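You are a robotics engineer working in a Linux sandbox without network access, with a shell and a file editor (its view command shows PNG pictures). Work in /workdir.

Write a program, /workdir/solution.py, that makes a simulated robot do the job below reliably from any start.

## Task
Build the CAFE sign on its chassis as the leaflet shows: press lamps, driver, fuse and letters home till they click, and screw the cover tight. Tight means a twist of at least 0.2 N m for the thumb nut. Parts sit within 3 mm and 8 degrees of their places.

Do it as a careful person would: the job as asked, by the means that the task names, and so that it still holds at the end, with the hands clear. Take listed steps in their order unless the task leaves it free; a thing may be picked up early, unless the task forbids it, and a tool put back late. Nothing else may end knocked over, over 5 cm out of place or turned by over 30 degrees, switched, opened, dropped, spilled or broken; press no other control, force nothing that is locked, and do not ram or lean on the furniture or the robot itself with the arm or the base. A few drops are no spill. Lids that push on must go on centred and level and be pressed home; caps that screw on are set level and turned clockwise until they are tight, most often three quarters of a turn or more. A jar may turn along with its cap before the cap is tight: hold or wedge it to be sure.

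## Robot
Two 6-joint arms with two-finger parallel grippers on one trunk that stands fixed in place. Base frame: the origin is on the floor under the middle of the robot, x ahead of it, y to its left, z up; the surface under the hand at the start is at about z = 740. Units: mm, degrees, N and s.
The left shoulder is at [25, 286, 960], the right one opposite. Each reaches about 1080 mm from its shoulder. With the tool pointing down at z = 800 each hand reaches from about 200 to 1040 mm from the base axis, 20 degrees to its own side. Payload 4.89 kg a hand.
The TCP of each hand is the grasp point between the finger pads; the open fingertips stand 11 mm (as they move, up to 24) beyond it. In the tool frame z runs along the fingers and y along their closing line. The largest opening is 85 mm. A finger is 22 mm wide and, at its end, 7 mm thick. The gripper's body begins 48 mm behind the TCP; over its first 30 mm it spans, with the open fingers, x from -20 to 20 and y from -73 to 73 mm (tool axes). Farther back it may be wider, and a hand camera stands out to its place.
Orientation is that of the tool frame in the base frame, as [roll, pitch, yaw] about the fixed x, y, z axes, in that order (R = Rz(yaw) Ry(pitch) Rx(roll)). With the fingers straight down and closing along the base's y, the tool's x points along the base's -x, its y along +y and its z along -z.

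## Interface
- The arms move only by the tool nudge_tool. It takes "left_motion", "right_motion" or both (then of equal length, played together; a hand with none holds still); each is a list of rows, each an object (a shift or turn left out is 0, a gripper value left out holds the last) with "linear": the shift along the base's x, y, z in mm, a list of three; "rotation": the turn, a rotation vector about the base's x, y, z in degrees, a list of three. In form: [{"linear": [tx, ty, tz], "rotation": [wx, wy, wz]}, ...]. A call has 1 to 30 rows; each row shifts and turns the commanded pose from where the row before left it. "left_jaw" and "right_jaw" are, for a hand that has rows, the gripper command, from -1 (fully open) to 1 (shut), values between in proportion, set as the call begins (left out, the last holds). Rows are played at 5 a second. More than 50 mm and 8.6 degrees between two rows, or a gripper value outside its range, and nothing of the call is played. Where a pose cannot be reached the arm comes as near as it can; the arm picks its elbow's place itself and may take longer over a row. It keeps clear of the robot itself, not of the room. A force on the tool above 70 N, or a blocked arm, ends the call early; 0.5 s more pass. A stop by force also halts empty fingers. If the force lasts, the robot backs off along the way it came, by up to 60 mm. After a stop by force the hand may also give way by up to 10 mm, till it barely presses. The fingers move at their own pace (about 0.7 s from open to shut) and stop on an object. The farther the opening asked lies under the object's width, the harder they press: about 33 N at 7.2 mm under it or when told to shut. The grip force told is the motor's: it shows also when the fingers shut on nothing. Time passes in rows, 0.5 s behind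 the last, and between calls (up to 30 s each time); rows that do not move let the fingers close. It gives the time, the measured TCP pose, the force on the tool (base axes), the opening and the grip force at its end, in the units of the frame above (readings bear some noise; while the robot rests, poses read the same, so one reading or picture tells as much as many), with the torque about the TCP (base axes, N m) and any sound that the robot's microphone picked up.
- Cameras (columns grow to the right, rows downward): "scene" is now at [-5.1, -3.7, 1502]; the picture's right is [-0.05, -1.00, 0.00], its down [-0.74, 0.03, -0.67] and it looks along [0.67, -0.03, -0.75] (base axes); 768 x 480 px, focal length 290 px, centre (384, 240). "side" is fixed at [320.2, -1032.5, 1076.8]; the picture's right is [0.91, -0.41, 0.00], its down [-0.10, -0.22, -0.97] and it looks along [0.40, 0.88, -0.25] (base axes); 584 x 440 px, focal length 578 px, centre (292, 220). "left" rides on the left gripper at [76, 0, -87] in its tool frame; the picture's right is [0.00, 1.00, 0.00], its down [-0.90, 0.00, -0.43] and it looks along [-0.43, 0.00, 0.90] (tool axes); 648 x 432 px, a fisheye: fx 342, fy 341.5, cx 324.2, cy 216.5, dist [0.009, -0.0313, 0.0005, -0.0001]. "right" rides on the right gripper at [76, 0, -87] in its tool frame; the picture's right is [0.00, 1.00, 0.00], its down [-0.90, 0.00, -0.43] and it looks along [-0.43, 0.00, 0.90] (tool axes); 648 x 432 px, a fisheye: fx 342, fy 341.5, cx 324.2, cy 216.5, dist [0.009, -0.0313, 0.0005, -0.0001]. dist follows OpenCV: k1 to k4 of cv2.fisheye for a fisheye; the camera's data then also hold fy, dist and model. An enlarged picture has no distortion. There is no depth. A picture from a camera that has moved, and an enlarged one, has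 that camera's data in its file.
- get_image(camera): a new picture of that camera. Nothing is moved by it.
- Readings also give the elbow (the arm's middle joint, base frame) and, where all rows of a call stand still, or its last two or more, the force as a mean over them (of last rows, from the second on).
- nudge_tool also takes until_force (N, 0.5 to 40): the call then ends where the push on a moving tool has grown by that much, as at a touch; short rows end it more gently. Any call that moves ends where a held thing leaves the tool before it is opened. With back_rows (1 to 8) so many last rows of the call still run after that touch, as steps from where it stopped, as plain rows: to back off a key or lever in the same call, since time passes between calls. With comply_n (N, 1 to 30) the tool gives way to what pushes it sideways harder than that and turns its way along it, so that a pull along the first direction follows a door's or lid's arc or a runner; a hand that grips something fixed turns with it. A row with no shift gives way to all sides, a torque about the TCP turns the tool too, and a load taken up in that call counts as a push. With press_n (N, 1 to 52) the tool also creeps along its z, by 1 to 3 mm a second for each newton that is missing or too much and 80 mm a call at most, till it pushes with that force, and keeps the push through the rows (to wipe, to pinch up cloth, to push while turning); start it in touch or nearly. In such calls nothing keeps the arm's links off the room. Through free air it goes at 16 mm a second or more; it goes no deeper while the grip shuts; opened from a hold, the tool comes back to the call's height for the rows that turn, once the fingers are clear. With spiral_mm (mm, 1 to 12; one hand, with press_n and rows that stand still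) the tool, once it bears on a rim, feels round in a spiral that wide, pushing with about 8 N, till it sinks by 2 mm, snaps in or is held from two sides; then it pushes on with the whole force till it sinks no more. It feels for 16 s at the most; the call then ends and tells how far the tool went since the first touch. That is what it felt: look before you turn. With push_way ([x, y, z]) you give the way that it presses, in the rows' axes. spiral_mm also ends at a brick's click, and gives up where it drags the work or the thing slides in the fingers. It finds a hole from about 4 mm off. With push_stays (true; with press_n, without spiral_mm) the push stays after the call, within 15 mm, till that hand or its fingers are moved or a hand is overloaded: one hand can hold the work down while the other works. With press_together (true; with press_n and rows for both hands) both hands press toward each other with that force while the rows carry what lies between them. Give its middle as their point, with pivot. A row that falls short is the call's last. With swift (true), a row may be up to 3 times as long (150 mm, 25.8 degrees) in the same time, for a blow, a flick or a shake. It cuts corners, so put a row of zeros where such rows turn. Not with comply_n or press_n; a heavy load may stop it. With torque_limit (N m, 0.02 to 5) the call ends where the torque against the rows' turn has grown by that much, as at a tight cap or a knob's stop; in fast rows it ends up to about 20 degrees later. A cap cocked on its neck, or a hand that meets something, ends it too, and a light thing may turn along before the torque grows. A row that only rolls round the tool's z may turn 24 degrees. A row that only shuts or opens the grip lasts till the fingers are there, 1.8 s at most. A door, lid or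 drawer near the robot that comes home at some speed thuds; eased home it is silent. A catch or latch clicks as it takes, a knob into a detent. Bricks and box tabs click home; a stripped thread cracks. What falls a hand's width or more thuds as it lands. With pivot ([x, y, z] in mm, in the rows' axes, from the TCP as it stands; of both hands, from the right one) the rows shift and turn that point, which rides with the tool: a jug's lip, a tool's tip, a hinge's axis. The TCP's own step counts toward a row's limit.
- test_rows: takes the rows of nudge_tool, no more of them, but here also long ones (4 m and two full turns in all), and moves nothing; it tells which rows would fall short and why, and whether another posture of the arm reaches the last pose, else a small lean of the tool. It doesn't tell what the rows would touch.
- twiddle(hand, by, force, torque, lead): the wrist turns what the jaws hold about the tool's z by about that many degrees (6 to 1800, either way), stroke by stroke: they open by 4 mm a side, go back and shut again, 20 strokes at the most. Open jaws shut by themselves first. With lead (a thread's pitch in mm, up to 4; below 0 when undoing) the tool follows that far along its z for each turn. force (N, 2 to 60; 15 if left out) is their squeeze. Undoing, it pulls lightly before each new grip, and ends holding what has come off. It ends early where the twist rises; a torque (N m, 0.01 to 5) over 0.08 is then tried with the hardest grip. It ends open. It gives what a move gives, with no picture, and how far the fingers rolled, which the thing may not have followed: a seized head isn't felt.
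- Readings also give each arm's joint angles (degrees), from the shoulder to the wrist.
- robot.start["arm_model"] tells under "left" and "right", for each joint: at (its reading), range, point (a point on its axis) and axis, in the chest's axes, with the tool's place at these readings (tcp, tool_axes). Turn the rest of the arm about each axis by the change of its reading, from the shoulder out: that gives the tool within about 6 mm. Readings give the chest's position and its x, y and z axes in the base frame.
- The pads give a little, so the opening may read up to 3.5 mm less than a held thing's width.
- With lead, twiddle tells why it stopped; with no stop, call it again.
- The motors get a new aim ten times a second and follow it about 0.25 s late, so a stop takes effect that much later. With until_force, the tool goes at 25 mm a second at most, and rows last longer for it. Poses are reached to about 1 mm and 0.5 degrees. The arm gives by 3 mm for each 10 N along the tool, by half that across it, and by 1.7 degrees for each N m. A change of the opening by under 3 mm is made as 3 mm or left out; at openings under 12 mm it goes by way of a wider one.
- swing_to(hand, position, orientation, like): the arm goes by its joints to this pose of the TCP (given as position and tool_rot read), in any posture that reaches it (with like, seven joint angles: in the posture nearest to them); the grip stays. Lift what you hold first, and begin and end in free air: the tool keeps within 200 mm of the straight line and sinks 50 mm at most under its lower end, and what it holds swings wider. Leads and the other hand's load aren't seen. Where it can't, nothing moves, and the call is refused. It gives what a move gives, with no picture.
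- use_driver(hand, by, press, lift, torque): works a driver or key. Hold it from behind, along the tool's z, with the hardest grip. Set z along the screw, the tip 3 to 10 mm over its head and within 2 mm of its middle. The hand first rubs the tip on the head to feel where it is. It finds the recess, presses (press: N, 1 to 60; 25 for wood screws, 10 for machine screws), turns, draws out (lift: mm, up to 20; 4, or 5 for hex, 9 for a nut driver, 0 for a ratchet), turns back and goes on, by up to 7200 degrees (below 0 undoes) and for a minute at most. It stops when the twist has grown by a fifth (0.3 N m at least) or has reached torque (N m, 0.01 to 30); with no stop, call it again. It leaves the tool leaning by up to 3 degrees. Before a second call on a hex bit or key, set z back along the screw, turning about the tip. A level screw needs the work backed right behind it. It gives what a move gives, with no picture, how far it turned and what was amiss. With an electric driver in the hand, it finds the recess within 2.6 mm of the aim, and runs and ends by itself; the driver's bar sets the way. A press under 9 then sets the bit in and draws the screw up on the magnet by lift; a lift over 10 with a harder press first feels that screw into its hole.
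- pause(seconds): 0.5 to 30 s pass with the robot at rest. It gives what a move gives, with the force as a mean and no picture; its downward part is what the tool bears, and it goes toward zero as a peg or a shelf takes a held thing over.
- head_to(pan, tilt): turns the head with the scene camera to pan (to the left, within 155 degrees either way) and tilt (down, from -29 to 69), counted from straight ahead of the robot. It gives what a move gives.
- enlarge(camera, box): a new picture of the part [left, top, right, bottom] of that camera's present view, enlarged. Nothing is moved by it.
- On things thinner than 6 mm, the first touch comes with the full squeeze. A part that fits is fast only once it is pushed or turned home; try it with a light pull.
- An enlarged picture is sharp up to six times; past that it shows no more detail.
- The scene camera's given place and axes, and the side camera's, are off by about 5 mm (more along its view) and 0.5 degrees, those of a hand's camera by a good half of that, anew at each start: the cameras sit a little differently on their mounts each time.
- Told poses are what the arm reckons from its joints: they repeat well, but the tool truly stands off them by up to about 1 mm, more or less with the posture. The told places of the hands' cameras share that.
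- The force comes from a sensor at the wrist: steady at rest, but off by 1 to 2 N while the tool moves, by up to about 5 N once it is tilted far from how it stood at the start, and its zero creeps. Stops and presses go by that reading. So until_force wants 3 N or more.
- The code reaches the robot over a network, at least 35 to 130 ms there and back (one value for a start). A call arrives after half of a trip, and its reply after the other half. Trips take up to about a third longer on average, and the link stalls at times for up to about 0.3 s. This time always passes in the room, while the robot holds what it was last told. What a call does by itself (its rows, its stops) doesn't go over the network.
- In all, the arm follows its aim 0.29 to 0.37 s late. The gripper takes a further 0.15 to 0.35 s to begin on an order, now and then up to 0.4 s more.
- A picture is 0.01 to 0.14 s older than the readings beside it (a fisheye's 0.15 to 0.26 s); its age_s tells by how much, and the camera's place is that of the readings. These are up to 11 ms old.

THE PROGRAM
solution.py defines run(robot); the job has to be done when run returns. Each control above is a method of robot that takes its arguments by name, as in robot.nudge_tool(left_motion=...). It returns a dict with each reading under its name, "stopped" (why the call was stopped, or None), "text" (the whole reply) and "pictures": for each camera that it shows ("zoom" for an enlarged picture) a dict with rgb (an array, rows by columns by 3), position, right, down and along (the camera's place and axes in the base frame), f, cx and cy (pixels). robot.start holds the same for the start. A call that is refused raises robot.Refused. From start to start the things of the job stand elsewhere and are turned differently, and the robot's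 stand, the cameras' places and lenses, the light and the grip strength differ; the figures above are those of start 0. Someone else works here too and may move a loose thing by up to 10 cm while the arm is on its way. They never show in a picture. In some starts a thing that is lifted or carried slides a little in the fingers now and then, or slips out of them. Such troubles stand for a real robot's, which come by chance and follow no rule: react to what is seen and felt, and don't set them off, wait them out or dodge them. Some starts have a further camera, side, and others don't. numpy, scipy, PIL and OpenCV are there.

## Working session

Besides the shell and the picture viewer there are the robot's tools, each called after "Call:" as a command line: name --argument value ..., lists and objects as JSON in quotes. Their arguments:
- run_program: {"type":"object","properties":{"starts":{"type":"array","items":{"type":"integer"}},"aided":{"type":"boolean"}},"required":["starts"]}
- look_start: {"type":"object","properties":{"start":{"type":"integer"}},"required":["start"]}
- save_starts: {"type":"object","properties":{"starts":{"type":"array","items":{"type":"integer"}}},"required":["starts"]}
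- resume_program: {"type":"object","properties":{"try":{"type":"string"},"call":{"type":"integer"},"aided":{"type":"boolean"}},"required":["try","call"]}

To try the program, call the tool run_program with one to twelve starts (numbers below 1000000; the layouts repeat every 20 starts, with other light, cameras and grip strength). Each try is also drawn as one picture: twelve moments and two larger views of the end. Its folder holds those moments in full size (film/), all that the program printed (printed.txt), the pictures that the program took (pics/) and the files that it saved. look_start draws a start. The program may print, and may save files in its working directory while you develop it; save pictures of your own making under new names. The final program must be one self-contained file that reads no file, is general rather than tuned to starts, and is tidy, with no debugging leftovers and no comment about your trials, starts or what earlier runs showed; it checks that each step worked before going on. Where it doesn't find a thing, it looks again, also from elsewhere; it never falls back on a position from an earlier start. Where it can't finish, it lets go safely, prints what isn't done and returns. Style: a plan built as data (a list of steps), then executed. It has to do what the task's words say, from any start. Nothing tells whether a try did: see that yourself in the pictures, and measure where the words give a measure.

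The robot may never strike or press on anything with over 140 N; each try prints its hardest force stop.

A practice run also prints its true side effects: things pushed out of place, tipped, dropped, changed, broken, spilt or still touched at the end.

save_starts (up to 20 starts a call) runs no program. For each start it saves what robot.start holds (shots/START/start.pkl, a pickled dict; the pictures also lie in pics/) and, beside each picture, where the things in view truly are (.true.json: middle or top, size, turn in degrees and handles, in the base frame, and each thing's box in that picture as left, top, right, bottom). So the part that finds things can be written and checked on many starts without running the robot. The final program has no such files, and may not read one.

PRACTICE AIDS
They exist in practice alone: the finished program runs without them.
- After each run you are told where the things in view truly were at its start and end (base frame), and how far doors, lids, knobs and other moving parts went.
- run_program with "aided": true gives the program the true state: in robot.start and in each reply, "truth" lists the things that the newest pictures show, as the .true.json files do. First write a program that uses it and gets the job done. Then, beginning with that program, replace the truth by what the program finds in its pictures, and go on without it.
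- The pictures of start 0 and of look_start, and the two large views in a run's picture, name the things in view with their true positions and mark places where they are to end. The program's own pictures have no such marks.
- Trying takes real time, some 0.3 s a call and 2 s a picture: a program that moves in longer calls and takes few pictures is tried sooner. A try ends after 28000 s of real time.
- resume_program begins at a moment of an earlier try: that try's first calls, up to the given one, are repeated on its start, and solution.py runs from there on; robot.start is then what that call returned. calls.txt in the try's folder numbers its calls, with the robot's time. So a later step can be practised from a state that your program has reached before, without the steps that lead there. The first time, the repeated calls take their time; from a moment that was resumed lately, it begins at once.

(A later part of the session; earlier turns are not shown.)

```bash
cd /workdir; cat src/50_planning.py
```

```text
# ---------------------------------------------------------------- planning

SKY = TABLE + 76.0     # what travels above this height clears everything on the table
TILTS = (0, -10, 10, -20, 20, -28, 28, -36, 36)
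ROLLS = (0, -15, 15, -34, 34, 56)    # tilts for a part that has fallen; from -34 to 56 it makes a quarter turn
CANT = 17


@dataclass(eq=False)
class Grip:
    """A way for an arm to hold a kind of part."""
    arm: Arm
    kind: Kind
    turn: int
    tilt: int = 0     # about the fingers' closing line
    cant: int = 0     # across it, so that one finger stands higher than the other
    play: int = 14    # how much wider than the part the fingers open
    tips: tuple = ()  # where the fingertips go, if not to the kind's usual place

    @property
    def width(self):
        return self.kind.grips[self.turn]

    @property
    def opening(self):
        return self.width + self.play

    @cached_property
    def hold(self):
        """The tool's pose in the part's frame."""
        if self.tips:
            return frame(*self.tips, self.turn, self.tilt) @ DOWN @ frame(z=-fingertip(self.width))
        tilt, cant = np.radians([self.tilt, self.cant])
        tips = 5 + self.width / 2 * abs(np.sin(cant)) if self.cant else self.kind.grip_height
        middle = (tips + self.kind.height) / 2
        beyond = (middle - tips - 11 * abs(np.sin(tilt))) / np.cos(tilt) / np.cos(cant)
        return frame(0, 0, middle, self.turn, self.tilt, self.cant) @ DOWN @ frame(z=beyond - fingertip(self.width))


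@dataclass
class Route:
    """The next leg of a part's way: to its seat, or to a spot on the table for a new grip."""
    thing: Thing
    grip: Grip
    goal: np.ndarray
    seats: bool
    cost: float


def rests(thing):
    """The ways to lay the thing on one of its sides with its y axis, which the fingers span, nearly where a level one is now.

    Gives for each the quarter turns then still needed, a block in that pose with the thing's size, and its surface."""
    kind, pose = thing.kind, thing.pose
    spins = [0]
    if kind.period < 90:
        spins = np.degrees(np.arctan2(pose[2, 1], pose[2, 0])) + np.arange(0, 90 if abs(pose[2, 2]) > 0.9 else 1, 15)
    for spin, quarter in product(spins, QUARTER_TURNS):
        rest = frame(yaw=-spin)
        rest[:3, :3] = quarter @ rest[:3, :3]
        length, width, height = size = np.abs(quarter) @ kind.size
        rest[:3, 3] = [0, 0, height / 2] - rest[:3, :3] @ kind.middle
        block = Thing(replace(kind, solids=[box(0, 0, length, width, 0, height)], grips={0: round(width)}), pose @ inverse(rest))
        if width < 70 and abs(block.pose[2, 1]) < 0.55:
            up = abs(quarter[2, 2]) if kind.two_sided else quarter[2, 2]
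            unwieldy = up == 0 and size[np.argmin(np.abs(quarter[:2, 2]))] > 70
            yield 1 - up + unwieldy, block, apply(rest, aspects_of(kind).surface + kind.middle)


def bites(block, surface, tilt):
    """Places for the fingertips on the block, from the deepest to the highest, with how poorly they hold.

    They clear what it lies on now, and the table when it is set down."""
    length, width, height = block.kind.size
    tips = np.mgrid[-length / 2:length / 2:21j, 0:1, 2:height:21j].reshape(3, -1).T
    across, _, along = (frame(pitch=tilt) @ DOWN)[:3, :3].T
    aside, behind = np.abs(surface @ across - (tips @ across)[:, None]), (tips @ along)[:, None] - surface @ along
    padded = (aside < 10) & (behind > 1) & (behind < 30)
    touch = np.min([padded[:, side * surface[:, 1] > width / 2 - 1].mean(axis=1) for side in (-1, 1)], axis=0)
    middles = padded @ surface / np.maximum(padded.sum(axis=1), 1)[:, None]
    flaws = np.linalg.norm(middles - block.kind.middle, axis=1) / 10 + 0.5 / (touch / max(touch.max(), 0.01) + 0.01)
    up = block.pose[2, :3]
    over = tips @ up - 11 * abs(across @ up) - width / 2 * abs(up[1]) - (surface @ up).min()
    fits = (tips[:, 2] - 11 * abs(across[2]) > 2.5) & ~np.any((aside < 26) & (behind > 42) | (behind > 88), axis=1)
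    for clearance in (2.5, 7, 11):
        rated = np.where(fits & (over > clearance), flaws, np.inf)
        if rated.min() < 8:
            yield tuple(tips[np.argmin(rated)]), rated.min()


class Bench:
    """What is known to stand on the table, and the ways to get at it."""

    def __init__(self, arms):
        self.arms = arms
        self.room = None
        self.sign = Thing(CHASSIS, np.eye(4))
        self.loose = []
        self.missing = {kind: kind.count for kind in PARTS}

    @property
    def sky(self):
        """SKY, or more if a part stands on end."""
        return max([SKY] + [2 * thing.middle[2] - TABLE + 15 for thing in self.loose])

    def aloft(self, tool, opening, load=None):
        """The tool's pose, raised until the hand and its load are in the sky."""
        points = hand_points(round(opening))
        if load:
            points = np.vstack([points, apply(load.pose, load.kind.corners)])
        return shifted(tool, z=max(0.0, self.sky - apply(tool, points)[:, 2].min()))

    def add_to_sign(self, kind, seat):
        solids = self.sign.kind.solids + [solid.placed(seat) for solid in kind.solids]
        self.sign.kind = replace(self.sign.kind, solids=solids)
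        self.missing[kind] -= 1

    def update(self, kind, seen, sought=None):
        """Takes in what the map shows of the kind. Things that should have shown, and did not, go first."""
        known = sorted((thing for thing in self.loose if thing.kind is kind), key=seen.shows)
        found = seen.find(kind, self.missing[kind], known)
        kept = [old for old in known if old is not sought and all(apart(old.pose, new.pose) > kind.radius for new in found)]
        self.loose = [thing for thing in self.loose if thing.kind is not kind] + (found + kept)[:self.missing[kind]]
        return found

    def obstacles(self, near, reach, but=None):
        things = [thing for thing in self.loose if thing is not but and apart(thing.pose, near) < reach + thing.kind.radius]
        body = [(thing.kind.bulk, thing.pose) for thing in things]
        if but is not self.sign and apart(self.sign.pose, near) < reach + self.sign.kind.radius:
            body += [(solid, pose) for solid, pose in self.sign.body if solid.z1 - solid.z0 > 2]
        return body

    def headroom(self, arm, tool, opening):
        """How far the arm stays from the wall and the leaflet, and its wrist from the things on the table."""
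        points, joints = apply(tool, hand_points(round(opening))), arm.posture(tool).joints
        gaps = [self.room.wall - points[:, 1].max(), self.room.wall - joints[:, 1].max() - 55, joints[:, 2].min() - SKY - 45]
        for solid, pose in self.room.leaflet:
            back = inverse(pose)
            gaps += [solid.distance(apply(back, points)).min(), solid.distance(apply(back, joints)).min() - 60]
        return min(gaps)

    def effort(self, grip, pose, but=None, caution=0):
        """How awkward the grip is on a part with that pose; infinite if it can't be done."""
        arm, tool, opening = grip.arm, pose @ grip.hold, grip.opening
        postures = [arm.posture(shifted(tool, z=rise)) for rise in (0, SKY - pose[2, 3])]
        spare, roll = min(p.spare for p in postures), max(abs(p.roll) for p in postures)
        if spare < 7 or roll > 165:
            return np.inf
        points = apply(tool, np.vstack([hand_points(opening), hand_points(grip.width)]))
        gap = min(self.headroom(arm, tool, opening) - 3, 12.0 if points[:, 2].min() > TABLE + 2 else 0.0)
        points = points[points[:, 2] < self.sky]
        obstacles = self.obstacles(pose, 120, but)
        for where in {id(at): at for _, at in obstacles}.values():
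            local = apply(inverse(where), points)
            for solid in (solid for solid, at in obstacles if at is where):
                gap = min(gap, solid.distance(local[local[:, 2] < solid.z1 + 12]).min(initial=np.inf))
        if gap < 1.0:
            return np.inf
        strain = abs(grip.tilt) / 8 + abs(grip.cant) / 4 + max(0, 35 - spare) / 12 + (roll / 130) ** 2
        return strain + (12 - gap) ** 2 / 20 + caution / gap ** 2

    def options(self, kind, pose, tilts=(0,), but=None, **manner):
        """The possible grips with their efforts, the easiest first."""
        grips = [Grip(arm, kind, turn, tilt, **manner) for arm in self.arms for turn in kind.grips for tilt in tilts]
        rated = [(self.effort(grip, pose, but), grip) for grip in grips]
        return sorted((pair for pair in rated if pair[0] < np.inf), key=lambda pair: pair[0])

    def picks(self, thing):
        """The ways to take the thing off the table; awkward ones only if there are no others."""
        manners = [{}, {"play": 6}]
        if thing.kind.height - 12 > min(thing.kind.grips.values()) * np.sin(np.radians(CANT)):
            manners += [{"cant": CANT}, {"cant": -CANT}]
        for index, manner in enumerate(manners):
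            if found := self.options(thing.kind, thing.pose, TILTS + (-45, 45) * bool(index), thing, **manner):
                return found
        return []

    def route(self, kind, seat):
        """The best next leg for getting a loose part of the kind into the seat."""
        fits = self.options(kind, self.sign.pose @ seat, play=8)
        things = [thing for thing in self.loose if thing.kind is kind]
        if not fits or not things:
            raise Trouble(f"no {kind.name} is in sight" if fits else "no hand reaches the seat")
        routes = []
        for thing in things:
            for effort, grip in self.options(kind, thing.pose, but=thing):
                routes += [Route(thing, grip, seat @ frame(yaw=fit.turn - grip.turn), True, effort + fitting)
                           for fitting, fit in fits
                           if fit.arm is grip.arm and (fit.turn - grip.turn) % max(kind.period, 1) == 0]
        if min((route.cost for route in routes), default=np.inf) > 5:
            routes += [route for thing in things for route in self.detours(thing, fits)]
        if not routes:
            raise Trouble(f"no hand can take the {kind.name}")
        return min(routes, key=lambda route: route.cost)

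    def detours(self, thing, fits):
        """Legs to free spots where a hand that reaches the seat can take the thing over."""
        kind = thing.kind
        picks = list({pick[1].arm: pick for pick in reversed(self.picks(thing))}.values())
        fits = list({(fit[1].arm, fit[1].turn % max(kind.period, 1)): fit for fit in reversed(fits)}.values())
        for effort, grip in picks:
            for fitting, fit in fits:
                for spot in self.spots(thing, grip.arm, fit.arm):
                    poses = [frame(*spot, TABLE, yaw) for yaw in range(0, 360, 45)]
                    costs = [self.effort(grip, pose, but=thing) + self.handover(fit, pose, thing) for pose in poses]
                    if min(costs) < np.inf:
                        cost = effort + fitting + min(costs) + 2
                        yield Route(thing, grip, poses[np.argmin(costs)], False, cost)
                        if min(costs) < 3:
                            break

    def righting(self, thing):
        """The best leg for a part that lies anyhow: to a free spot, and nearer to upright if that can be done."""
        legs = []
        for (turns, block, surface), tilt in product(rests(thing), ROLLS):
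            lean = np.degrees(np.arccos((block.pose @ frame(pitch=tilt))[2, 2].clip(-1, 1)))
            for tips, flaw in bites(block, surface, tilt) if lean < 62 else ():
                for arm, play in product(self.arms, (14, 7)):
                    grip = Grip(arm, block.kind, 0, tilt, play=play, tips=tips)
                    cost = 20 * turns + flaw + lean / 8 + 28 / play + self.effort(grip, block.pose, but=thing, caution=60)
                    legs.append((cost, grip, block))
        for cost, grip, block in sorted(legs, key=lambda leg: leg[0]):
            top = (inverse(block.pose) @ thing.pose)[:3, 2]
            top[2] = abs(top[2]) if thing.kind.two_sided else top[2]
            for goal in self.resting_places(grip, thing, top) if cost < np.inf else ():
                return Route(block, grip, goal, False, cost)
        raise Trouble(f"no hand can take the {thing.kind.name} where it lies")

    def resting_places(self, grip, thing, top=(0, 0, 1)):
        """Poses on the table in which the grip can leave the thing; unless its `top` is up, with room to roll it on."""
        onward = Grip(grip.arm, thing.kind, 0, -34, tips=(0, 0, 14))
        facing = frame(yaw=np.degrees(np.arctan2(-top[1], -top[0])))
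        for spot in self.spots(thing, grip.arm, count=20):
            poses = [frame(*spot, TABLE, yaw) for yaw in range(0, 360, 45)]
            efforts = [self.effort(grip, pose, but=thing) + (top[2] < 0.5 and self.effort(onward, pose @ facing, but=thing))
                       for pose in poses]
            if min(efforts) < np.inf:
                yield poses[np.argmin(efforts)]

    def handover(self, fit, pose, thing):
        """The effort of taking the thing from that pose with any grip that fits like `fit`."""
        turns = [turn for turn in fit.kind.grips if (turn - fit.turn) % max(fit.kind.period, 1) == 0]
        turn = min(turns, key=lambda turn: abs(wrap(turn + yaw_of(pose))))
        return self.effort(Grip(fit.arm, fit.kind, turn), pose, but=thing)

    def leeway(self, thing, points):
        """How much room there would be round the thing at each of the points on the table."""
        room = self.room.inland_at(points) - 20
        for solid, pose in self.obstacles(thing.pose, np.inf, but=thing):
            room = np.minimum(room, solid.distance(apply(inverse(pose), points + [0, 0, 5])))
        return room - thing.kind.radius

    def spots(self, thing, *arms, count=6):
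        """A few roomy places for the thing that the arms reach well."""
        points = self.room.survey.grid[::8, ::8].reshape(-1, 3)
        room = self.leeway(thing, points)
        stretch = np.max([np.hypot(*(points - arm.base)[:, :2].T) for arm in arms], axis=0)
        merit = np.minimum(room, 45) - np.maximum(stretch - 870, 0) / 3 - np.hypot(*(points - self.sign.pose[:3, 3])[:, :2].T) / 30
        chosen = []
        for index in np.argsort(-np.where(room > 0, merit, -np.inf))[:min(50 * count, np.sum(room > 0))]:
            if len(chosen) < count and all(np.hypot(*(points[index, :2] - spot)) > 45 for spot in chosen):
                chosen.append(points[index, :2])
        return chosen

    def pull(self, steps):
        """The shortest shift of the chassis that brings all the steps' seats within easy reach."""
        def spare(shift):
            seats = [shifted(self.sign.pose @ step.seat, *shift) for step in steps]
            return min(max(arm.posture(frame(*seat[:2, 3], SKY + 32) @ DOWN).spare for arm in self.arms) for seat in seats)

        def merit(shift):
            back = inverse(shifted(self.sign.pose, *shift))
            gaps = [CHASSIS.bulk.distance(apply(back @ thing.pose, thing.kind.bulk.corners)).min() for thing in self.loose]
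            length = np.hypot(*shift)
            return min(spare(shift), 18) - length / 10 - 8 * (length > 48.5) + min([*gaps, 8]) / 3

        if spare((0, 0)) > 11:
            return None
        return max(product(range(-120, 1, 4), range(-80, 81, 8)), key=merit)
```

```bash
cd /workdir; cat src/60_job.py src/90_plan.py
```

```text
# ---------------------------------------------------------------- the work

HEAD_POSES = ((0, 45), (10, 40), (-10, 50))
SURVEY_AREA = (450, -800), (1180, 820)
SURVEY_STRIPS = ((820, 250), (330, -230), (-150, -800))
IN_FRONT = np.array([[x, y, TABLE] for x in range(600, 900, 12) for y in range(-500, 500, 12)])
LOOKOUTS = ((760, 150), (760, 420), (520, 420), (520, 150), (520, -150), (520, -480), (760, -480), (760, -150))
# How far a held part may have moved along the pads, across them and down. One camera can hardly
# tell the first from the last: a part sits aside after a grip or a push, and slides while it is carried.
ASIDE, SLID = (2, 2, 0.3), (0.1, 1, 5)
PITCH, TIGHT = 0.8, 0.3    # of the studs' thread; the twist given to the nuts in N m
LEAST_TURNS, MOST_TURNS = 3, 16


class Job:
    def __init__(self, robot):
        self.robot = robot
        readings = dict(robot.start)
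        self.arms = [Arm(robot, side, readings) for side in ("left", "right")]
        self.bench = Bench(self.arms)
        self.head, self.head_poses = Camera(), cycle(HEAD_POSES)
        self.trace = frame(*LOOKOUTS[0], TABLE)    # where the part in work was last

    # ------------------------------------------------------------ getting about

    def park(self, arm):
        if np.linalg.norm((arm.pose - arm.rest)[:3, 3]) > 20:
            self.travel(arm, arm.rest)

    def travel(self, arm, goal, opening=None):
        """Goes over everything on the table to the goal, or to where it is above SKY."""
        if goal is not arm.rest:
            self.park(self.arms[1 - self.arms.index(arm)])
        widest = max(arm.opening, opening or 0)
        arm.rise(self.bench.aloft(arm.pose, arm.opening, arm.load)[2, 3])
        goal = self.bench.aloft(goal, opening or arm.opening, arm.load)
        middle = (arm.pose + goal)[:3, 3] / 2
        inland = frame(min(middle[0], 680), min(middle[1], 300), 900) @ DOWN
        ways = [arm.path(arm.pose, goal, 45), arm.path(arm.pose, inland, 45) + arm.path(inland, goal, 45)[1:]]
        ways = [[arm.pose] + [self.bench.aloft(pose, widest, arm.load) for pose in way[1:-1]] + [goal] for way in ways]
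        if self.bench.room:
            gaps = [min(self.bench.headroom(arm, pose, widest) for pose in way) for way in ways]
            ways = ways if gaps[0] > min(12, gaps[1] - 1) else ways[1:]
        if arm.follow(ways[0], opening=opening):
            raise Trouble(f"the {arm.side} arm was stopped: {arm.readings['stopped']}")
        if np.linalg.norm((arm.pose - goal)[:3, 3]) > 3:
            arm.move(goal)

    # ------------------------------------------------------------ looking

    def head_views(self):
        """Pictures of the whole table, taken with both arms at rest."""
        for arm in self.arms:
            self.park(arm)
        whole = View(self.robot.get_image(camera="scene")["pictures"]["scene"], Camera())
        views = []
        for strip in SURVEY_STRIPS:
            pixels = whole.project([[x, y, TABLE] for x, _ in SURVEY_AREA for y in strip]).clip(0, whole.rgb.shape[1::-1])
            area = [int(edge) for edge in (*pixels.min(axis=0), *pixels.max(axis=0))]
            views.append(View(self.robot.enlarge(camera="scene", box=area)["pictures"]["zoom"], self.head))
        return views

    def survey(self, views, doubted=None):
        """Finds the table, the chassis, the leaflet and the loose parts in the head's views.

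        The head can't tell which way up a part lies, so it leaves the doubted kind alone."""
        bench, hands = self.bench, [(solid, arm.rest) for arm in self.arms for solid in hand_solids(85)]
        rough = Map(views, *SURVEY_AREA, 5.0, IN_FRONT, hands).match(bench.sign.kind, np.array([780.0, 0]), 400)
        seen = Map(views, *SURVEY_AREA, 2.0, IN_FRONT, hands)
        sign = seen.sharpen(seen.match(bench.sign.kind, rough.pose[:2, 3], 30))
        if sign.score < 0.55:
            raise Trouble("the chassis is not in sight")
        if apart(sign.pose, bench.sign.pose) > 8 or abs(wrap(yaw_of(sign.pose) - yaw_of(bench.sign.pose))) > 5:
            bench.sign = sign
        bench.room, bench.loose = Room(seen), [thing for thing in bench.loose if thing.kind is doubted]
        seen.explain(sign.body)
        bench.room.find_leaflet()
        for kind in PARTS:
            if bench.missing[kind] and kind is not doubted:
                bench.update(kind, seen)
        log_survey(self, sign)  #dbg

    def circle(self, arm, point, swing, back, radius=None):
        """Views of the point from three sides, and what of the hand hides part of each."""
        for place in np.linspace(point[:2], (600, 0), 25):
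            poses = [frame(*place, TABLE + 155, turn) @ frame(x=-back) @ DOWN for turn in (-swing, 0, swing)]
            if all(min(self.bench.headroom(arm, pose, 85), arm.posture(pose).spare) > 15 for pose in poses):
                break
        views, screens = [], []
        for pose in poses:
            self.travel(arm, pose, opening=85)
            arm.play([STILL])
            views.append(arm.look(point, radius))
            screens.append(arm.fingers)
        return views, screens

    def hunt(self, kind, point, radius=None):
        """The likeliest pose of an unknown part of the kind: anywhere in view, or within `radius` of the point."""
        bench, arm = self.bench, self.arms[int(point[1] < 0)]
        reach, step = (radius + 70, 0.5 + radius / 200) if radius else (230, 1.3)
        maps = [self.flatten(view, frame(*point), reach, step, screens + bench.room.leaflet)
                for view, screens in zip(*self.circle(arm, point, 110, 30, radius and radius + 45))]
        for seen in maps:
            seen.open &= bench.room.inland_at(seen.grid) > -10
        thing = Hunt(kind, maps, bench.sign, bench.loose).best()
        log_hunt(self, kind, point, radius, maps, thing)  #dbg
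        return thing

    def locate(self, kind):
        """Finds a part of the kind that is not on the list, looking first where it was last."""
        places = sorted(LOOKOUTS, key=lambda place: apart(frame(*place), self.trace))
        for place in [self.trace[:2, 3], *places]:
            hunch = self.hunt(kind, np.r_[place, TABLE])
            if hunch.score > 0.42 and (thing := self.hunt(kind, hunch.middle, kind.radius)).score > 0.65:
                self.trace = thing.pose
                return thing
        raise Trouble(f"the {kind.name} is nowhere to be seen")

    def calibrate_hand(self, arm):
        """Finds how the hand's camera sits, from three views of the chassis; finds the chassis too."""
        sign = self.bench.sign
        views, screens = self.circle(arm, sign.pose[:3, 3], 80, 0)
        seen = self.flatten(views[1], sign.pose, 260, 2.5, screens[1])
        guess = seen.sharpen(seen.match(sign.kind, sign.pose[:2, 3], 60))
        pose, agreement = calibrate(views, screens, sign.kind.solids, guess.pose, [10, 10, 3, 3, 3, 4, 0.4, 0.4, 0.4])
        note("calibrated", arm.side, six(pose), six(arm.camera.mount), agreement, guess.score)  #dbg
        if agreement < 0.3:
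            arm.camera = Camera()
            raise Trouble(f"the {arm.side} hand's camera does not make out the chassis")
        sign.pose = pose

    def prepare(self):
        """Learns the table and the cameras' errors."""
        pan, tilt = next(self.head_poses)
        self.robot.head_to(pan=pan, tilt=tilt)
        views = self.head_views()
        self.survey(views)
        seen = self.bench.sign.pose
        for arm in sorted(self.arms, key=lambda arm: arm.sign * seen[1, 3]):
            self.calibrate_hand(arm)
        exact = self.bench.sign.pose
        view = min(views, key=lambda view: abs(view.project(seen[:3, 3])[0] - view.rgb.shape[1] / 2))
        self.head.mount = inverse(view.told) @ exact @ inverse(seen) @ view.pose
        self.survey(views)
        self.bench.sign.pose = exact

    def flatten(self, view, middle, reach, step, screens):
        return Map([view], middle[:2, 3] - reach, middle[:2, 3] + reach, step, self.bench.room.ground, screens)

    def spot(self, arm, thing):
        """Looks for the thing with the hand's camera; gives it back if it is about where it was."""
        kind, known = thing.kind, sum(other.kind is thing.kind for other in self.bench.loose)
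        seen = self.flatten(arm.look(), thing.pose, 150 + kind.radius, 1.0 + kind.radius / 70, arm.fingers)
        seen.explain(self.bench.sign.body + [pair for other in self.bench.loose if other.kind is not kind for pair in other.body])
        for found in self.bench.update(kind, seen, thing):
            note("  spotted", kind.name, six(found.pose), round(found.score, 2), "expected", six(thing.pose))  #dbg
            turned = wrap(yaw_of(found.pose) - yaw_of(thing.pose), kind.period) if kind.period else 0
            if apart(found.pose, thing.pose) < 20 and abs(turned) < 16:
                found.pose = frame(*found.pose[:3, 3], yaw_of(thing.pose) + turned)
                return found
        if sum(other.kind is kind for other in self.bench.loose) < known:
            raise Trouble(f"the {kind.name} is gone from its place")
        return None

    def sight_sign(self, arm, view):
        """The chassis's pose as this arm's camera sees it from where it is."""
        sign, screens = self.bench.sign, arm.fingers + arm.cargo
        pose, agreement = refine(view, sign.kind.solids, sign.pose, [4, 4, 1.2, 1.5, 0.3, 0.3], (5, 2.5, 1.2, 0.8), screens, 2.0)
        if agreement < 0.5:
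            note("  sign not where expected", agreement)  #dbg
            found = self.flatten(view, sign.pose, 320, 3.0, screens).match(sign.kind, sign.pose[:2, 3], 110)
            pose, agreement = refine(view, sign.kind.solids, found.pose, [8, 8, 1.2, 3, 0.3, 0.3], (12, 6, 3, 1.5, 0.8), screens, 2.0)
        log_fit("sign", arm, view, sign.kind.solids, sign.pose, pose, agreement, screens)  #dbg
        if agreement < 0.5:
            raise Trouble("the chassis is not where it was")
        sign.pose = level(pose)
        return pose

    def sight_load(self, arm, doubts, view=None):
        """Measures how the part sits in the fingers, in a close view unless one is given."""
        load, kind = arm.load, arm.load.kind
        reaches = (6, 3, 1.5, 1) if view else (3, 1.5, 0.8, 0.6)
        view = view or arm.look(apply(arm.pose @ load.pose, [0, 0, kind.height / 2]), min(kind.radius + 8, 70))
        axes = frame(yaw=yaw_of(inverse(load.pose)))
        solids = [solid.placed(inverse(axes)) for solid in kind.solids]
        guess = arm.pose @ load.pose @ axes
        screens = [(solid, arm.pose) for solid in hand_solids(load.grip.width + 4)[3:]] + self.bench.sign.body
        pose, agreement = refine(view, solids, guess, [*doubts, 0.6 if kind.period else 1e-3, 0.4, 0.2], reaches, screens, 1.0)
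        if doubts is SLID: note("    (aside)", six(inverse(guess) @ refine(view, solids, guess, [*ASIDE, 0.6 if kind.period else 1e-3, 0.4, 0.2], reaches, screens, 1.0)[0]))  #dbg
        log_fit(kind.name, arm, view, solids, guess, pose, agreement, screens)  #dbg
        load.pose = inverse(arm.pose) @ pose @ inverse(axes)

    # ------------------------------------------------------------ handling

    def take(self, grip, pose):
        """Closes the fingers on the part that has this pose."""
        arm, tool = grip.arm, pose @ grip.hold
        way_out = np.cross(tool[:3, 1], np.cross([0, 0, 1], tool[:3, 1]))
        top = apply(pose, grip.kind.corners)[:, 2].max()
        arm.move(shifted(tool, *way_out * max(top + 6 - apply(tool, hand_points(grip.opening))[:, 2].min(), 26)))
        if arm.lower(tool):
            raise Trouble(f"the fingers met something on their way to the {grip.kind.name}")
        arm.shut()
        if abs(arm.opening - grip.width) > 3.5:
            arm.play([STILL], opening=grip.opening)
            raise Trouble(f"the fingers missed the {grip.kind.name}")
        held = inverse(grip.hold)
        held[[0, 2], 3] = (inverse(arm.pose) @ pose)[[0, 2], 3]
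        arm.load = Load(grip, held, pose)

    def set_down(self, arm, spot):
        kind, tool = arm.load.kind, spot @ inverse(arm.load.pose)
        self.travel(arm, tool)
        zero = arm.push
        arm.lower(shifted(tool, z=7))
        arm.lower(shifted(tool, z=-5), pace=2.0, force=3.5)
        arm.relax(zero)
        self.trace = level(arm.pose @ arm.load.pose)
        self.bench.loose.append(Thing(kind, self.trace))
        arm.let_go()

    def put_away(self, arm):
        """Leaves what the hand holds on a free spot of the table, or else where it came from."""
        load = arm.load
        self.set_down(arm, next(self.bench.resting_places(load.grip, Thing(load.kind, arm.pose @ load.pose)), load.origin))

    def fetch(self, step):
        """Gets a part into a hand that can put it in; gives that hand and the part's seat."""
        bench = self.bench
        for _ in range(8):
            route = bench.route(step.kind, step.seat)
            grip, arm, self.trace = route.grip, route.grip.arm, route.thing.pose
            note(step.name, "route", arm.side, grip.turn, grip.tilt, six(route.thing.pose), route.seats, six(route.goal), round(route.cost, 1))  #dbg
            self.travel(arm, route.thing.pose @ grip.hold, opening=grip.opening)
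            thing = self.spot(arm, route.thing)
            if not thing or bench.effort(grip, thing.pose, but=thing) == np.inf:
                continue
            self.take(grip, thing.pose)
            bench.loose.remove(thing)
            if route.seats:
                return arm, route.goal
            self.set_down(arm, route.goal)
        raise Trouble(f"the {step.kind.name} could not be fetched")

    def recover(self, kind):
        """Finds the part that gave trouble, however it lies, and stands it upright on a free spot."""
        bench = self.bench
        listed = [thing for thing in bench.loose if thing.kind is kind]
        if len(listed) == bench.missing[kind]:
            bench.loose.remove(min(listed, key=lambda thing: apart(thing.pose, self.trace)))
        for legs in range(6):
            thing = self.locate(kind)
            bench.loose = [other for other in bench.loose if other.kind in PARTS] + [thing]
            if thing.stands and (legs or bench.leeway(thing, level(thing.pose)[None, :3, 3]) > 5):
                thing.pose = level(thing.pose)
                return
            try:
                route = bench.righting(thing)
                note("righting", route.grip.arm.side, route.grip.tilt, route.grip.play, np.round(route.grip.tips, 1), route.grip.kind.size, six(route.thing.pose @ route.grip.hold), six(route.goal), route.cost)  #dbg
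                self.travel(route.grip.arm, route.thing.pose @ route.grip.hold, opening=route.grip.opening)
                self.take(route.grip, route.thing.pose)
            finally:
                bench.loose.remove(thing)
            self.set_down(route.grip.arm, route.goal)
        raise Trouble(f"the {kind.name} could not be set upright")

    def draw_near(self, steps):
        """Slides the chassis closer, by its fuse holder, if a seat is beyond easy reach."""
        bench = self.bench
        shift = bench.pull(steps)
        if shift is None:
            return
        holder = frame(FUSE_X, SERVICE_Y, DECK)
        options = bench.options(HOLDER, bench.sign.pose @ holder, TILTS[:5], play=10)
        if not options:
            raise Trouble("no hand reaches the chassis")
        grip = options[0][1]
        arm = grip.arm
        note("pull", shift, arm.side, grip.turn, grip.tilt)  #dbg
        self.travel(arm, bench.sign.pose @ holder @ grip.hold, opening=grip.opening)
        self.take(grip, self.sight_sign(arm, arm.look()) @ holder)
        try:
            arm.move(shifted(arm.pose, *shift), pace=6.0)
        finally:
            arm.let_go()
        bench.sign.pose = shifted(bench.sign.pose, *shift)
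        arm.rise(SKY + 40)
        self.sight_sign(arm, arm.look())

    def aim(self, arm, seat, sign, doubts):
        """Lines the held part up just over its seat; gives the chassis's pose as seen from there."""
        load, kind = arm.load, arm.load.kind
        hover = shifted(sign @ seat @ inverse(load.pose), z=kind.lead + 3)
        if arm.pose[2, 3] > hover[2, 3] + 8:
            if apart(arm.pose, hover) > 3:
                arm.move(shifted(hover, z=arm.pose[2, 3] - hover[2, 3]))
            arm.lower(hover)
        sign = self.sight_sign(arm, arm.look())
        self.sight_load(arm, doubts)
        note("  off at hover", six(inverse(sign @ seat) @ arm.pose @ load.pose))  #dbg
        arm.move(shifted(sign @ seat @ inverse(load.pose), z=kind.lead), within=0.8, pace=5.0)
        return sign

    def insert(self, arm, seat):
        """Pushes the held part past the rim of its seat; gives the tool's goal and its unloaded push."""
        load, kind = arm.load, arm.load.kind
        self.sight_load(arm, ASIDE)
        self.travel(arm, self.bench.sign.pose @ seat @ inverse(load.pose))
        view = arm.look()
        sign = self.sight_sign(arm, view)
        self.sight_load(arm, SLID, view)
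        for attempt in range(4):
            sign = self.aim(arm, seat, sign, ASIDE if attempt else SLID)
            goal, zero = sign @ seat @ inverse(load.pose), arm.push
            arm.clicked = False
            if kind.lead < kind.rim + 10 or not arm.lower(shifted(goal, z=kind.rim + 3), pace=3.0, force=4.0):
                arm.lower(shifted(goal, z=-1.5), pace=1.5, force=3.5)
            note("  touched at", six(inverse(sign @ seat) @ arm.pose @ load.pose))  #dbg
            if arm.over(goal) < kind.rim + 4:
                arm.press(kind.push, max(arm.over(goal), 0) + 2)
                arm.relax(zero)
                note("  pushed to", six(inverse(sign @ seat) @ arm.pose @ load.pose), arm.clicked)  #dbg
                if attempt and not arm.clicked and arm.over(goal) > 0.58 * kind.rim:
                    arm.play([STILL] * 2, press_n=kind.push, spiral_mm=3)
                    note("  felt", six(inverse(sign @ seat) @ arm.pose @ load.pose), arm.clicked)  #dbg
            if arm.over(goal) < 0.58 * kind.rim or kind.clicks and arm.clicked:
                return goal, zero
            arm.rise(goal[2, 3] + kind.lead + 3)
        raise Trouble(f"the {kind.name} does not go into its seat")

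    def press_home(self, arm, goal, zero):
        """Presses harder till the part has clicked, if it is one that does, and checks how deep it sits."""
        kind = arm.load.kind
        for force in (30, 38, 45):
            if kind.clicks and not arm.clicked:
                arm.press(force, max(arm.over(goal), 0) + 2)
                arm.relax(zero)
                note("  pressed", force, arm.over(goal), arm.clicked)  #dbg
        if not (arm.clicked if kind.clicks else arm.over(goal) < 2.5):
            raise Trouble(f"the {kind.name} does not go home")

    def screw(self, arm):
        """Runs the held nut down its stud and tightens it; takes it off again if it binds early or never."""
        arm.play([{"rotation": [0, 0, -15]}] * 4, press_n=6)
        load, arm.load = arm.load, None
        turned, tight = arm.twiddle(MOST_TURNS, PITCH, torque=TIGHT)
        note("  tight after", turned, tight)  #dbg
        if not tight or turned < LEAST_TURNS:
            arm.twiddle(-turned - 2, -PITCH)
            arm.load = load if arm.opening < load.grip.width + 3.5 else None
            raise Trouble("the nut does not come tight on the cover")
        dev_torque(arm)  #dbg

    def fit(self, step):
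        arm, seat = self.fetch(step)
        goal, zero = self.insert(arm, seat)
        if step.kind is NUT:
            self.screw(arm)
        else:
            self.press_home(arm, goal, zero)
        dev_seated(self, arm, seat)  #dbg
        self.bench.add_to_sign(step.kind, seat)
        arm.let_go()
        arm.rise(self.bench.aloft(arm.pose, arm.opening)[2, 3])
        dev_released(self, arm, step, seat)  #dbg

    # ------------------------------------------------------------ the whole job

    def clear_hands(self):
        for arm in self.arms:
            if arm.load:
                self.put_away(arm)
        for arm in self.arms:
            self.park(arm)

    def persist(self, action, kind=None):
        """Does the action; after trouble, frees the hands, takes a fresh look and tries again.

        The part of that kind is looked at closely if it has slipped, or gives trouble once more."""
        doubted = None
        for attempt in range(6):
            try:
                if attempt:
                    self.clear_hands()
                    self.survey(self.head_views(), doubted)
                if doubted:
                    self.recover(doubted)
                return action()
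            except Slipped as slip:
                print(f"trouble: {slip}")
                note("TROUBLE", slip)  #dbg
                doubted, self.trace = kind, slip.pose
            except (Trouble, self.robot.Refused) as trouble:
                print(f"trouble: {trouble}")
                note("TROUBLE", trouble)  #dbg
                doubted = kind if attempt else None
        raise Trouble("out of attempts")

    def build(self, plan):
        """Carries out the plan; gives the steps that are left undone."""
        todo = list(plan)
        try:
            self.persist(self.prepare)
            self.persist(lambda: self.draw_near(todo))
            while todo:
                self.persist(lambda: self.fit(todo[0]), todo[0].kind)
                todo.pop(0)
        except Trouble:
            pass
        with suppress(Trouble):
            self.persist(self.clear_hands)
        return todo
# ---------------------------------------------------------------- the plan

@dataclass
class Step:
    name: str
    kind: Kind
    seat: np.ndarray    # in the chassis's frame


PLAN = [
    *(Step(f"lamp {n}", LAMP, frame(x, BAY_Y, DECK + 5)) for n, x in enumerate(BAYS, 1)),
    Step("driver", DRIVER, frame(DRIVER_X, SERVICE_Y, DECK)),
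    Step("fuse", FUSE, frame(FUSE_X, SERVICE_Y, DECK - 0.5)),
    *(Step(f"collar {n}", COLLAR, frame(x, BAY_Y, DECK)) for n, x in enumerate(BAYS, 1)),
    *(Step(kind.name, kind, frame(x, BAY_Y, DECK + 22)) for kind, x in zip(LETTERS, BAYS)),
    Step("cover", COVER, frame(0, SERVICE_Y, DECK)),
    *(Step(f"nut {n}", NUT, frame(x, SERVICE_Y, DECK + 28)) for n, x in enumerate(STUDS, 1)),
]
```

```bash
cd /workdir; cat devsrc/log.py devsrc/full.py devsrc/undo.py devsrc/inject.py; cat lg.sh rl.sh seg.sh; ls runs
```

```text
# ---- dev only
import json,pickle,time,os,sys,traceback
np.set_printoptions(suppress=True,linewidth=200)
class Dev: variant=0; calls=0; zooms=0; clock=0; t0=time.time(); last=None; truth=None; f=None
def six(T): return [float(x) for x in np.round(np.r_[T[:3,3],Rotation.from_matrix(T[:3,:3]).as_euler('xyz',degrees=True)[::-1]],2)]
def note(*a):
    s=f'[{Dev.calls} {Dev.clock:.0f}s {time.time()-Dev.t0:.0f}r] '+' '.join(str(round(float(x),2)) if isinstance(x,(float,np.floating)) else str(x) for x in a)
    open('log.txt','a').write(s+'\n')
class Proxy:
    def __init__(s,r): s.r=r; s.start=r.start; s.Refused=r.Refused
    def __getattr__(s,n):
        def f(**k):
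            Dev.calls+=1; rep=getattr(s.r,n)(**k); Dev.clock=rep.get('clock',Dev.clock); Dev.zooms+=n=='enlarge'
            if 'truth' in rep: Dev.truth=rep['truth']
            return rep
        return f
SKIP=('left_','right_','chest','head ','pictures','text','clock','stopped','truth','left joints','right joints','stops so')
def log_call(arm,rows,options,l):
    h=arm.side; d=np.round(np.sum([r.get('linear',[0,0,0]) for r in rows],0),1).tolist()
    note('      .',h[0],len(rows),d,{k[-5:]:round(v,2) if isinstance(v,float) else v for k,v in options.items()},'->',l[h+'_position'],l[h+'_tool_rot'],'F',l[h+'_ft_force'],'T',l[h+'_ft_torque'],'w',l[h+'_gripper_width'],(l['stopped'] or '')[:70],{k:v for k,v in l.items() if not k.startswith(SKIP)} or '')
def log_survey(job,sign):
    b=job.bench; note('survey',six(sign.pose),sign.score,'wall',b.room.wall,[six(p) for _,p in b.room.leaflet],[(t.kind.name,*np.round(six(t.pose)[:4:1]).astype(int)[[0,1,3]].tolist(),round(t.score,2)) for t in b.loose])
def log_fit(tag,arm,view,solids,guess,pose,q,screens):
    note('    fit',tag,'#',Dev.zooms-1,six(inverse(guess)@pose),'q',q,six(pose) if tag=='sign' else '')
    pickle.dump(dict(tag=tag,n=Dev.zooms-1,call=Dev.calls,mount=arm.camera.mount,tool=arm.pose,w=arm.opening,guess=guess,pose=pose,q=q,load=arm.load and (arm.load.kind.name,arm.load.pose),side=arm.side),open('fits.pkl','ab'))
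def dev_seated(job,arm,seat):
    if not DEEP or not arm.load: return
    sign=job.sight_sign(arm,arm.look()); k=arm.load.kind
    job.sight_load(arm,ASIDE)
    note('  SEATED',k.name,six(inverse(sign@seat)@arm.pose@arm.load.pose))
def dev_released(job,arm,step,seat):
    if DEEP:
        sign=job.sight_sign(arm,arm.look()); k=step.kind; v=arm.look(apply(sign@seat,[0,0,k.height/2]),k.radius+10)
        p,q=refine(v,k.solids,sign@seat,[2,2,1,2 if k.period else .001,1,1],(3,1.5,.8,.6),arm.fingers,1.0); log_fit('free '+k.name,arm,v,k.solids,sign@seat,p,q,[])
    note('DONE',step.name); dev_save(job,step.name)
class _P(pickle.Pickler):
    def persistent_id(s,o):
        if isinstance(o,Kind) and o in (*PARTS,CHASSIS,HOLDER): return 'k'+o.name
        if isinstance(o,Proxy): return 'robot'
        if isinstance(o,View): return 'none'
        if isinstance(o,dict) and 'scene' in o or isinstance(o,dict) and 'zoom' in o: return 'none'
        if isinstance(o,np.ndarray) and o.ndim==3 and o.dtype!=np.float64: return 'none'
def dev_save(job,name):
    if not Dev.save: return
    try:
        import gzip,types
        if Job.__module__ not in sys.modules or not hasattr(sys.modules[Job.__module__],'Job'):
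            m=types.ModuleType('devmod'); m.__dict__.update({k:v for k,v in globals().items() if not k.startswith('__')}); sys.modules['devmod']=m
            for v in list(globals().values()):
                if isinstance(v,type) and v.__module__==Proxy.__module__ and v is not Proxy: v.__module__='devmod'
        job.bench.room.survey.known={}
        with gzip.open(f'state_{Dev.calls}.gz','wb',compresslevel=1) as g: _P(g).dump(job)
    except Exception as e: note('save failed',repr(e))
def dev_load(path,robot):
    import gzip
    class U(pickle.Unpickler):
        def persistent_load(s,p): return robot if p=='robot' else None if p=='none' else next(k for k in (*PARTS,CHASSIS,HOLDER) if k.name==p[1:])
        def find_class(s,m,n): return globals()[n] if n in globals() and not m.startswith(('numpy','scipy')) else super().find_class(m,n)
    return U(gzip.open(path)).load()
Dev.save=True
def dev_slot():
    k=0
    while True:
        try: os.mkdir(f'/workdir/lock/{k}'); return k
        except FileExistsError: k+=1

def dev_torque(arm):
    if not DEEP: return
    arm.shut(); t0=arm.twist; y0=yaw_of(arm.pose); out=[]
    for i in range(8):
        arm.play([{'rotation':[0,0,-1.5]},STILL]); out.append((round(wrap(yaw_of(arm.pose)-y0),1),round(arm.twist-t0,2)))
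        if abs(arm.twist-t0)>0.3: break
    note('  TORQUE',out)
def log_hunt(job,kind,point,radius,maps,thing):
    note('  hunt',kind.name,np.round(point),radius,'->',thing.middle.round(1),'up',thing.pose[2,:3].round(2),'score',thing.score)
    pickle.dump(dict(kind=kind.name,point=point,radius=radius,n=Dev.zooms-3,cams=[m.views[0].pose for m in maps],tools=[m.screens[0][1] for m in maps],pose=thing.pose,score=thing.score,call=Dev.calls,sign=job.bench.sign.pose,truth=Dev.truth),open('hunts.pkl','ab'))
DEEP=False
def run(robot):
    job=Job(Proxy(robot))
    try:
        left=job.build(PLAN); print('left',[s.name for s in left])
    except Exception: note(traceback.format_exc()); print(traceback.format_exc()[-500:])
    print(Dev.clock,round(time.time()-Dev.t0))
DEEP=False
def run(robot):
    global LEAST_TURNS
    k=dev_slot()
    job=Job(Proxy(robot)); plan=PLAN
    if k==0:
        plan=PLAN[14:16]; LEAST_TURNS=10; put=job.put_away
        def put_away(arm):
            global LEAST_TURNS
            LEAST_TURNS=3; put(arm)
        job.put_away=put_away; Dev.save=False
    try:
        left=job.build(plan); print('left',[s.name for s in left])
    except Exception: note(traceback.format_exc()); print(traceback.format_exc()[-500:])
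    print(Dev.clock,round(time.time()-Dev.t0))
DEEP=False
def run(robot):
    k=dev_slot(); rng=np.random.default_rng(k+SEED)
    job=Job(Proxy(robot)); b=job.bench; done=set(); insert=job.insert
    def tossing(arm,seat):
        kind=arm.load.kind; key=(kind.name,b.missing[kind]); n=len(done)
        if key not in done:
            done.add(key)
            if True:
                arm.rise(b.aloft(arm.pose,arm.opening,arm.load)[2,3])
                goal=b.aloft(b.sign.pose@seat@inverse(arm.load.pose),arm.opening,arm.load)
                way=arm.path(arm.pose,goal,45); i=int(rng.uniform(*((.15,.85) if kind in (NUT,COVER) else (.7,.99)))*len(way)); tilt=rng.uniform(25,55)
                place=way[i][:3,3].copy(); place[0]=max(place[0],600); place[1]=min(place[1],450)
                mid=b.aloft(frame(*place,yaw_of(way[i]@inverse(DOWN)),tilt)@DOWN,arm.opening,arm.load)
                if arm.posture(mid).spare<10 or b.headroom(arm,mid,85)<10: mid=b.aloft(frame(*place,arm.posture(way[i]).heading,-30)@DOWN,arm.opening,arm.load)
                if arm.posture(mid).spare<10 or b.headroom(arm,mid,85)<10: mid=way[i]
                job.travel(arm,mid); arm.load=None; d=(goal-way[0])[:3,3]; d[2]=0; d*=25/np.linalg.norm(d)
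                note('DROP',kind.name,six(arm.pose))
                arm.play([{'linear':d.tolist()}]*3,opening=85)
                raise Slipped(arm.pose)
        return insert(arm,seat)
    job.insert=tossing
    global dev_save
    sv=dev_save
    def dev_save(j,name):
        del job.insert; sv(j,name); job.insert=tossing
    try:
        left=job.build([PLAN[i] for i in ([0,14,15,16],[4,14,15,16],[1,7,14,15,16],[5,14,15,16])[k%4]]); print('left',[s.name for s in left])
    except Exception: note(traceback.format_exc()); print(traceback.format_exc()[-500:])
    print(Dev.clock,round(time.time()-Dev.t0))
SEED=200
# lg.sh run : the log without moves and fits
grep -v "      \.\|    fit \|spotted\|slid?\|off at hover" runs/$1/log.txt | sed 's/ [0-9]*r\]/]/' | cut -c1-${2:-150}
# rl.sh run : short recovery log
grep -h "DROP\|TROUBLE\|hunt\|righting\|DONE\|pull\|not where\|tight" runs/$1/log.txt | grep -v "None ->.*score [1]\.\|slipped out" | sed 's/ [0-9]*s [0-9]*r\]/]/; s/hunt [a-zA-Z ]*\[[^]]*\]/h/; s/\(DROP [a-zA-Z ]*\).*/\1/; s/\(righting [a-z]* [-0-9]* [0-9]*\) .* \([0-9.]*\)$/\1 \2/; s/  */ /g; s/\.[0-9]* \([-0-9]*\)\.[0-9]* \([0-9]*\)\.[0-9]* *\] up/ \1 \2] up/' | cut -c1-110 | head -${2:-135} | paste -sd'|' | sed 's/|\(\[[0-9]*\] DROP\)/\n\1/g'
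# seg.sh run from to [width]: log lines of those calls
awk -F'[][ ]' -v a=$2 -v b=$3 '$2>=a && $2<=b' runs/$1/log.txt | sed 's/ [0-9]*s [0-9]*r\]/]/; s/  */ /g; s/stopped in row.*/STOP/; s/ T \[[^]]*\]//' | cut -c1-${4:-190}
002_start1
003_start0
004_start0
005_start0
006_start0
007_start0
007_start1
007_start2
007_start3
007_start4
007_start5
008_start20
008_start40
008_start60
008_start80
009_start0
009_start13
009_start18
009_start2
009_start4
009_start6
009_start8
009_start9
010_start0
010_start13
010_start4
010_start6
011_start0
011_start13
011_start4
011_start6
012_start101
012_start102
012_start103
012_start105
013_start101
013_start102
013_start103
013_start105
014_start204
014_start206
014_start207
014_start208
014_start209
014_start210
014_start211
014_start212
015_start304
015_start307
015_start311
015_start312
016_start401
016_start402
016_start403
016_start405
017_start407
017_start408
017_start410
017_start411
018_start500
018_start501
018_start506
018_start509
018_start510
018_start513
018_start514
018_start515
```

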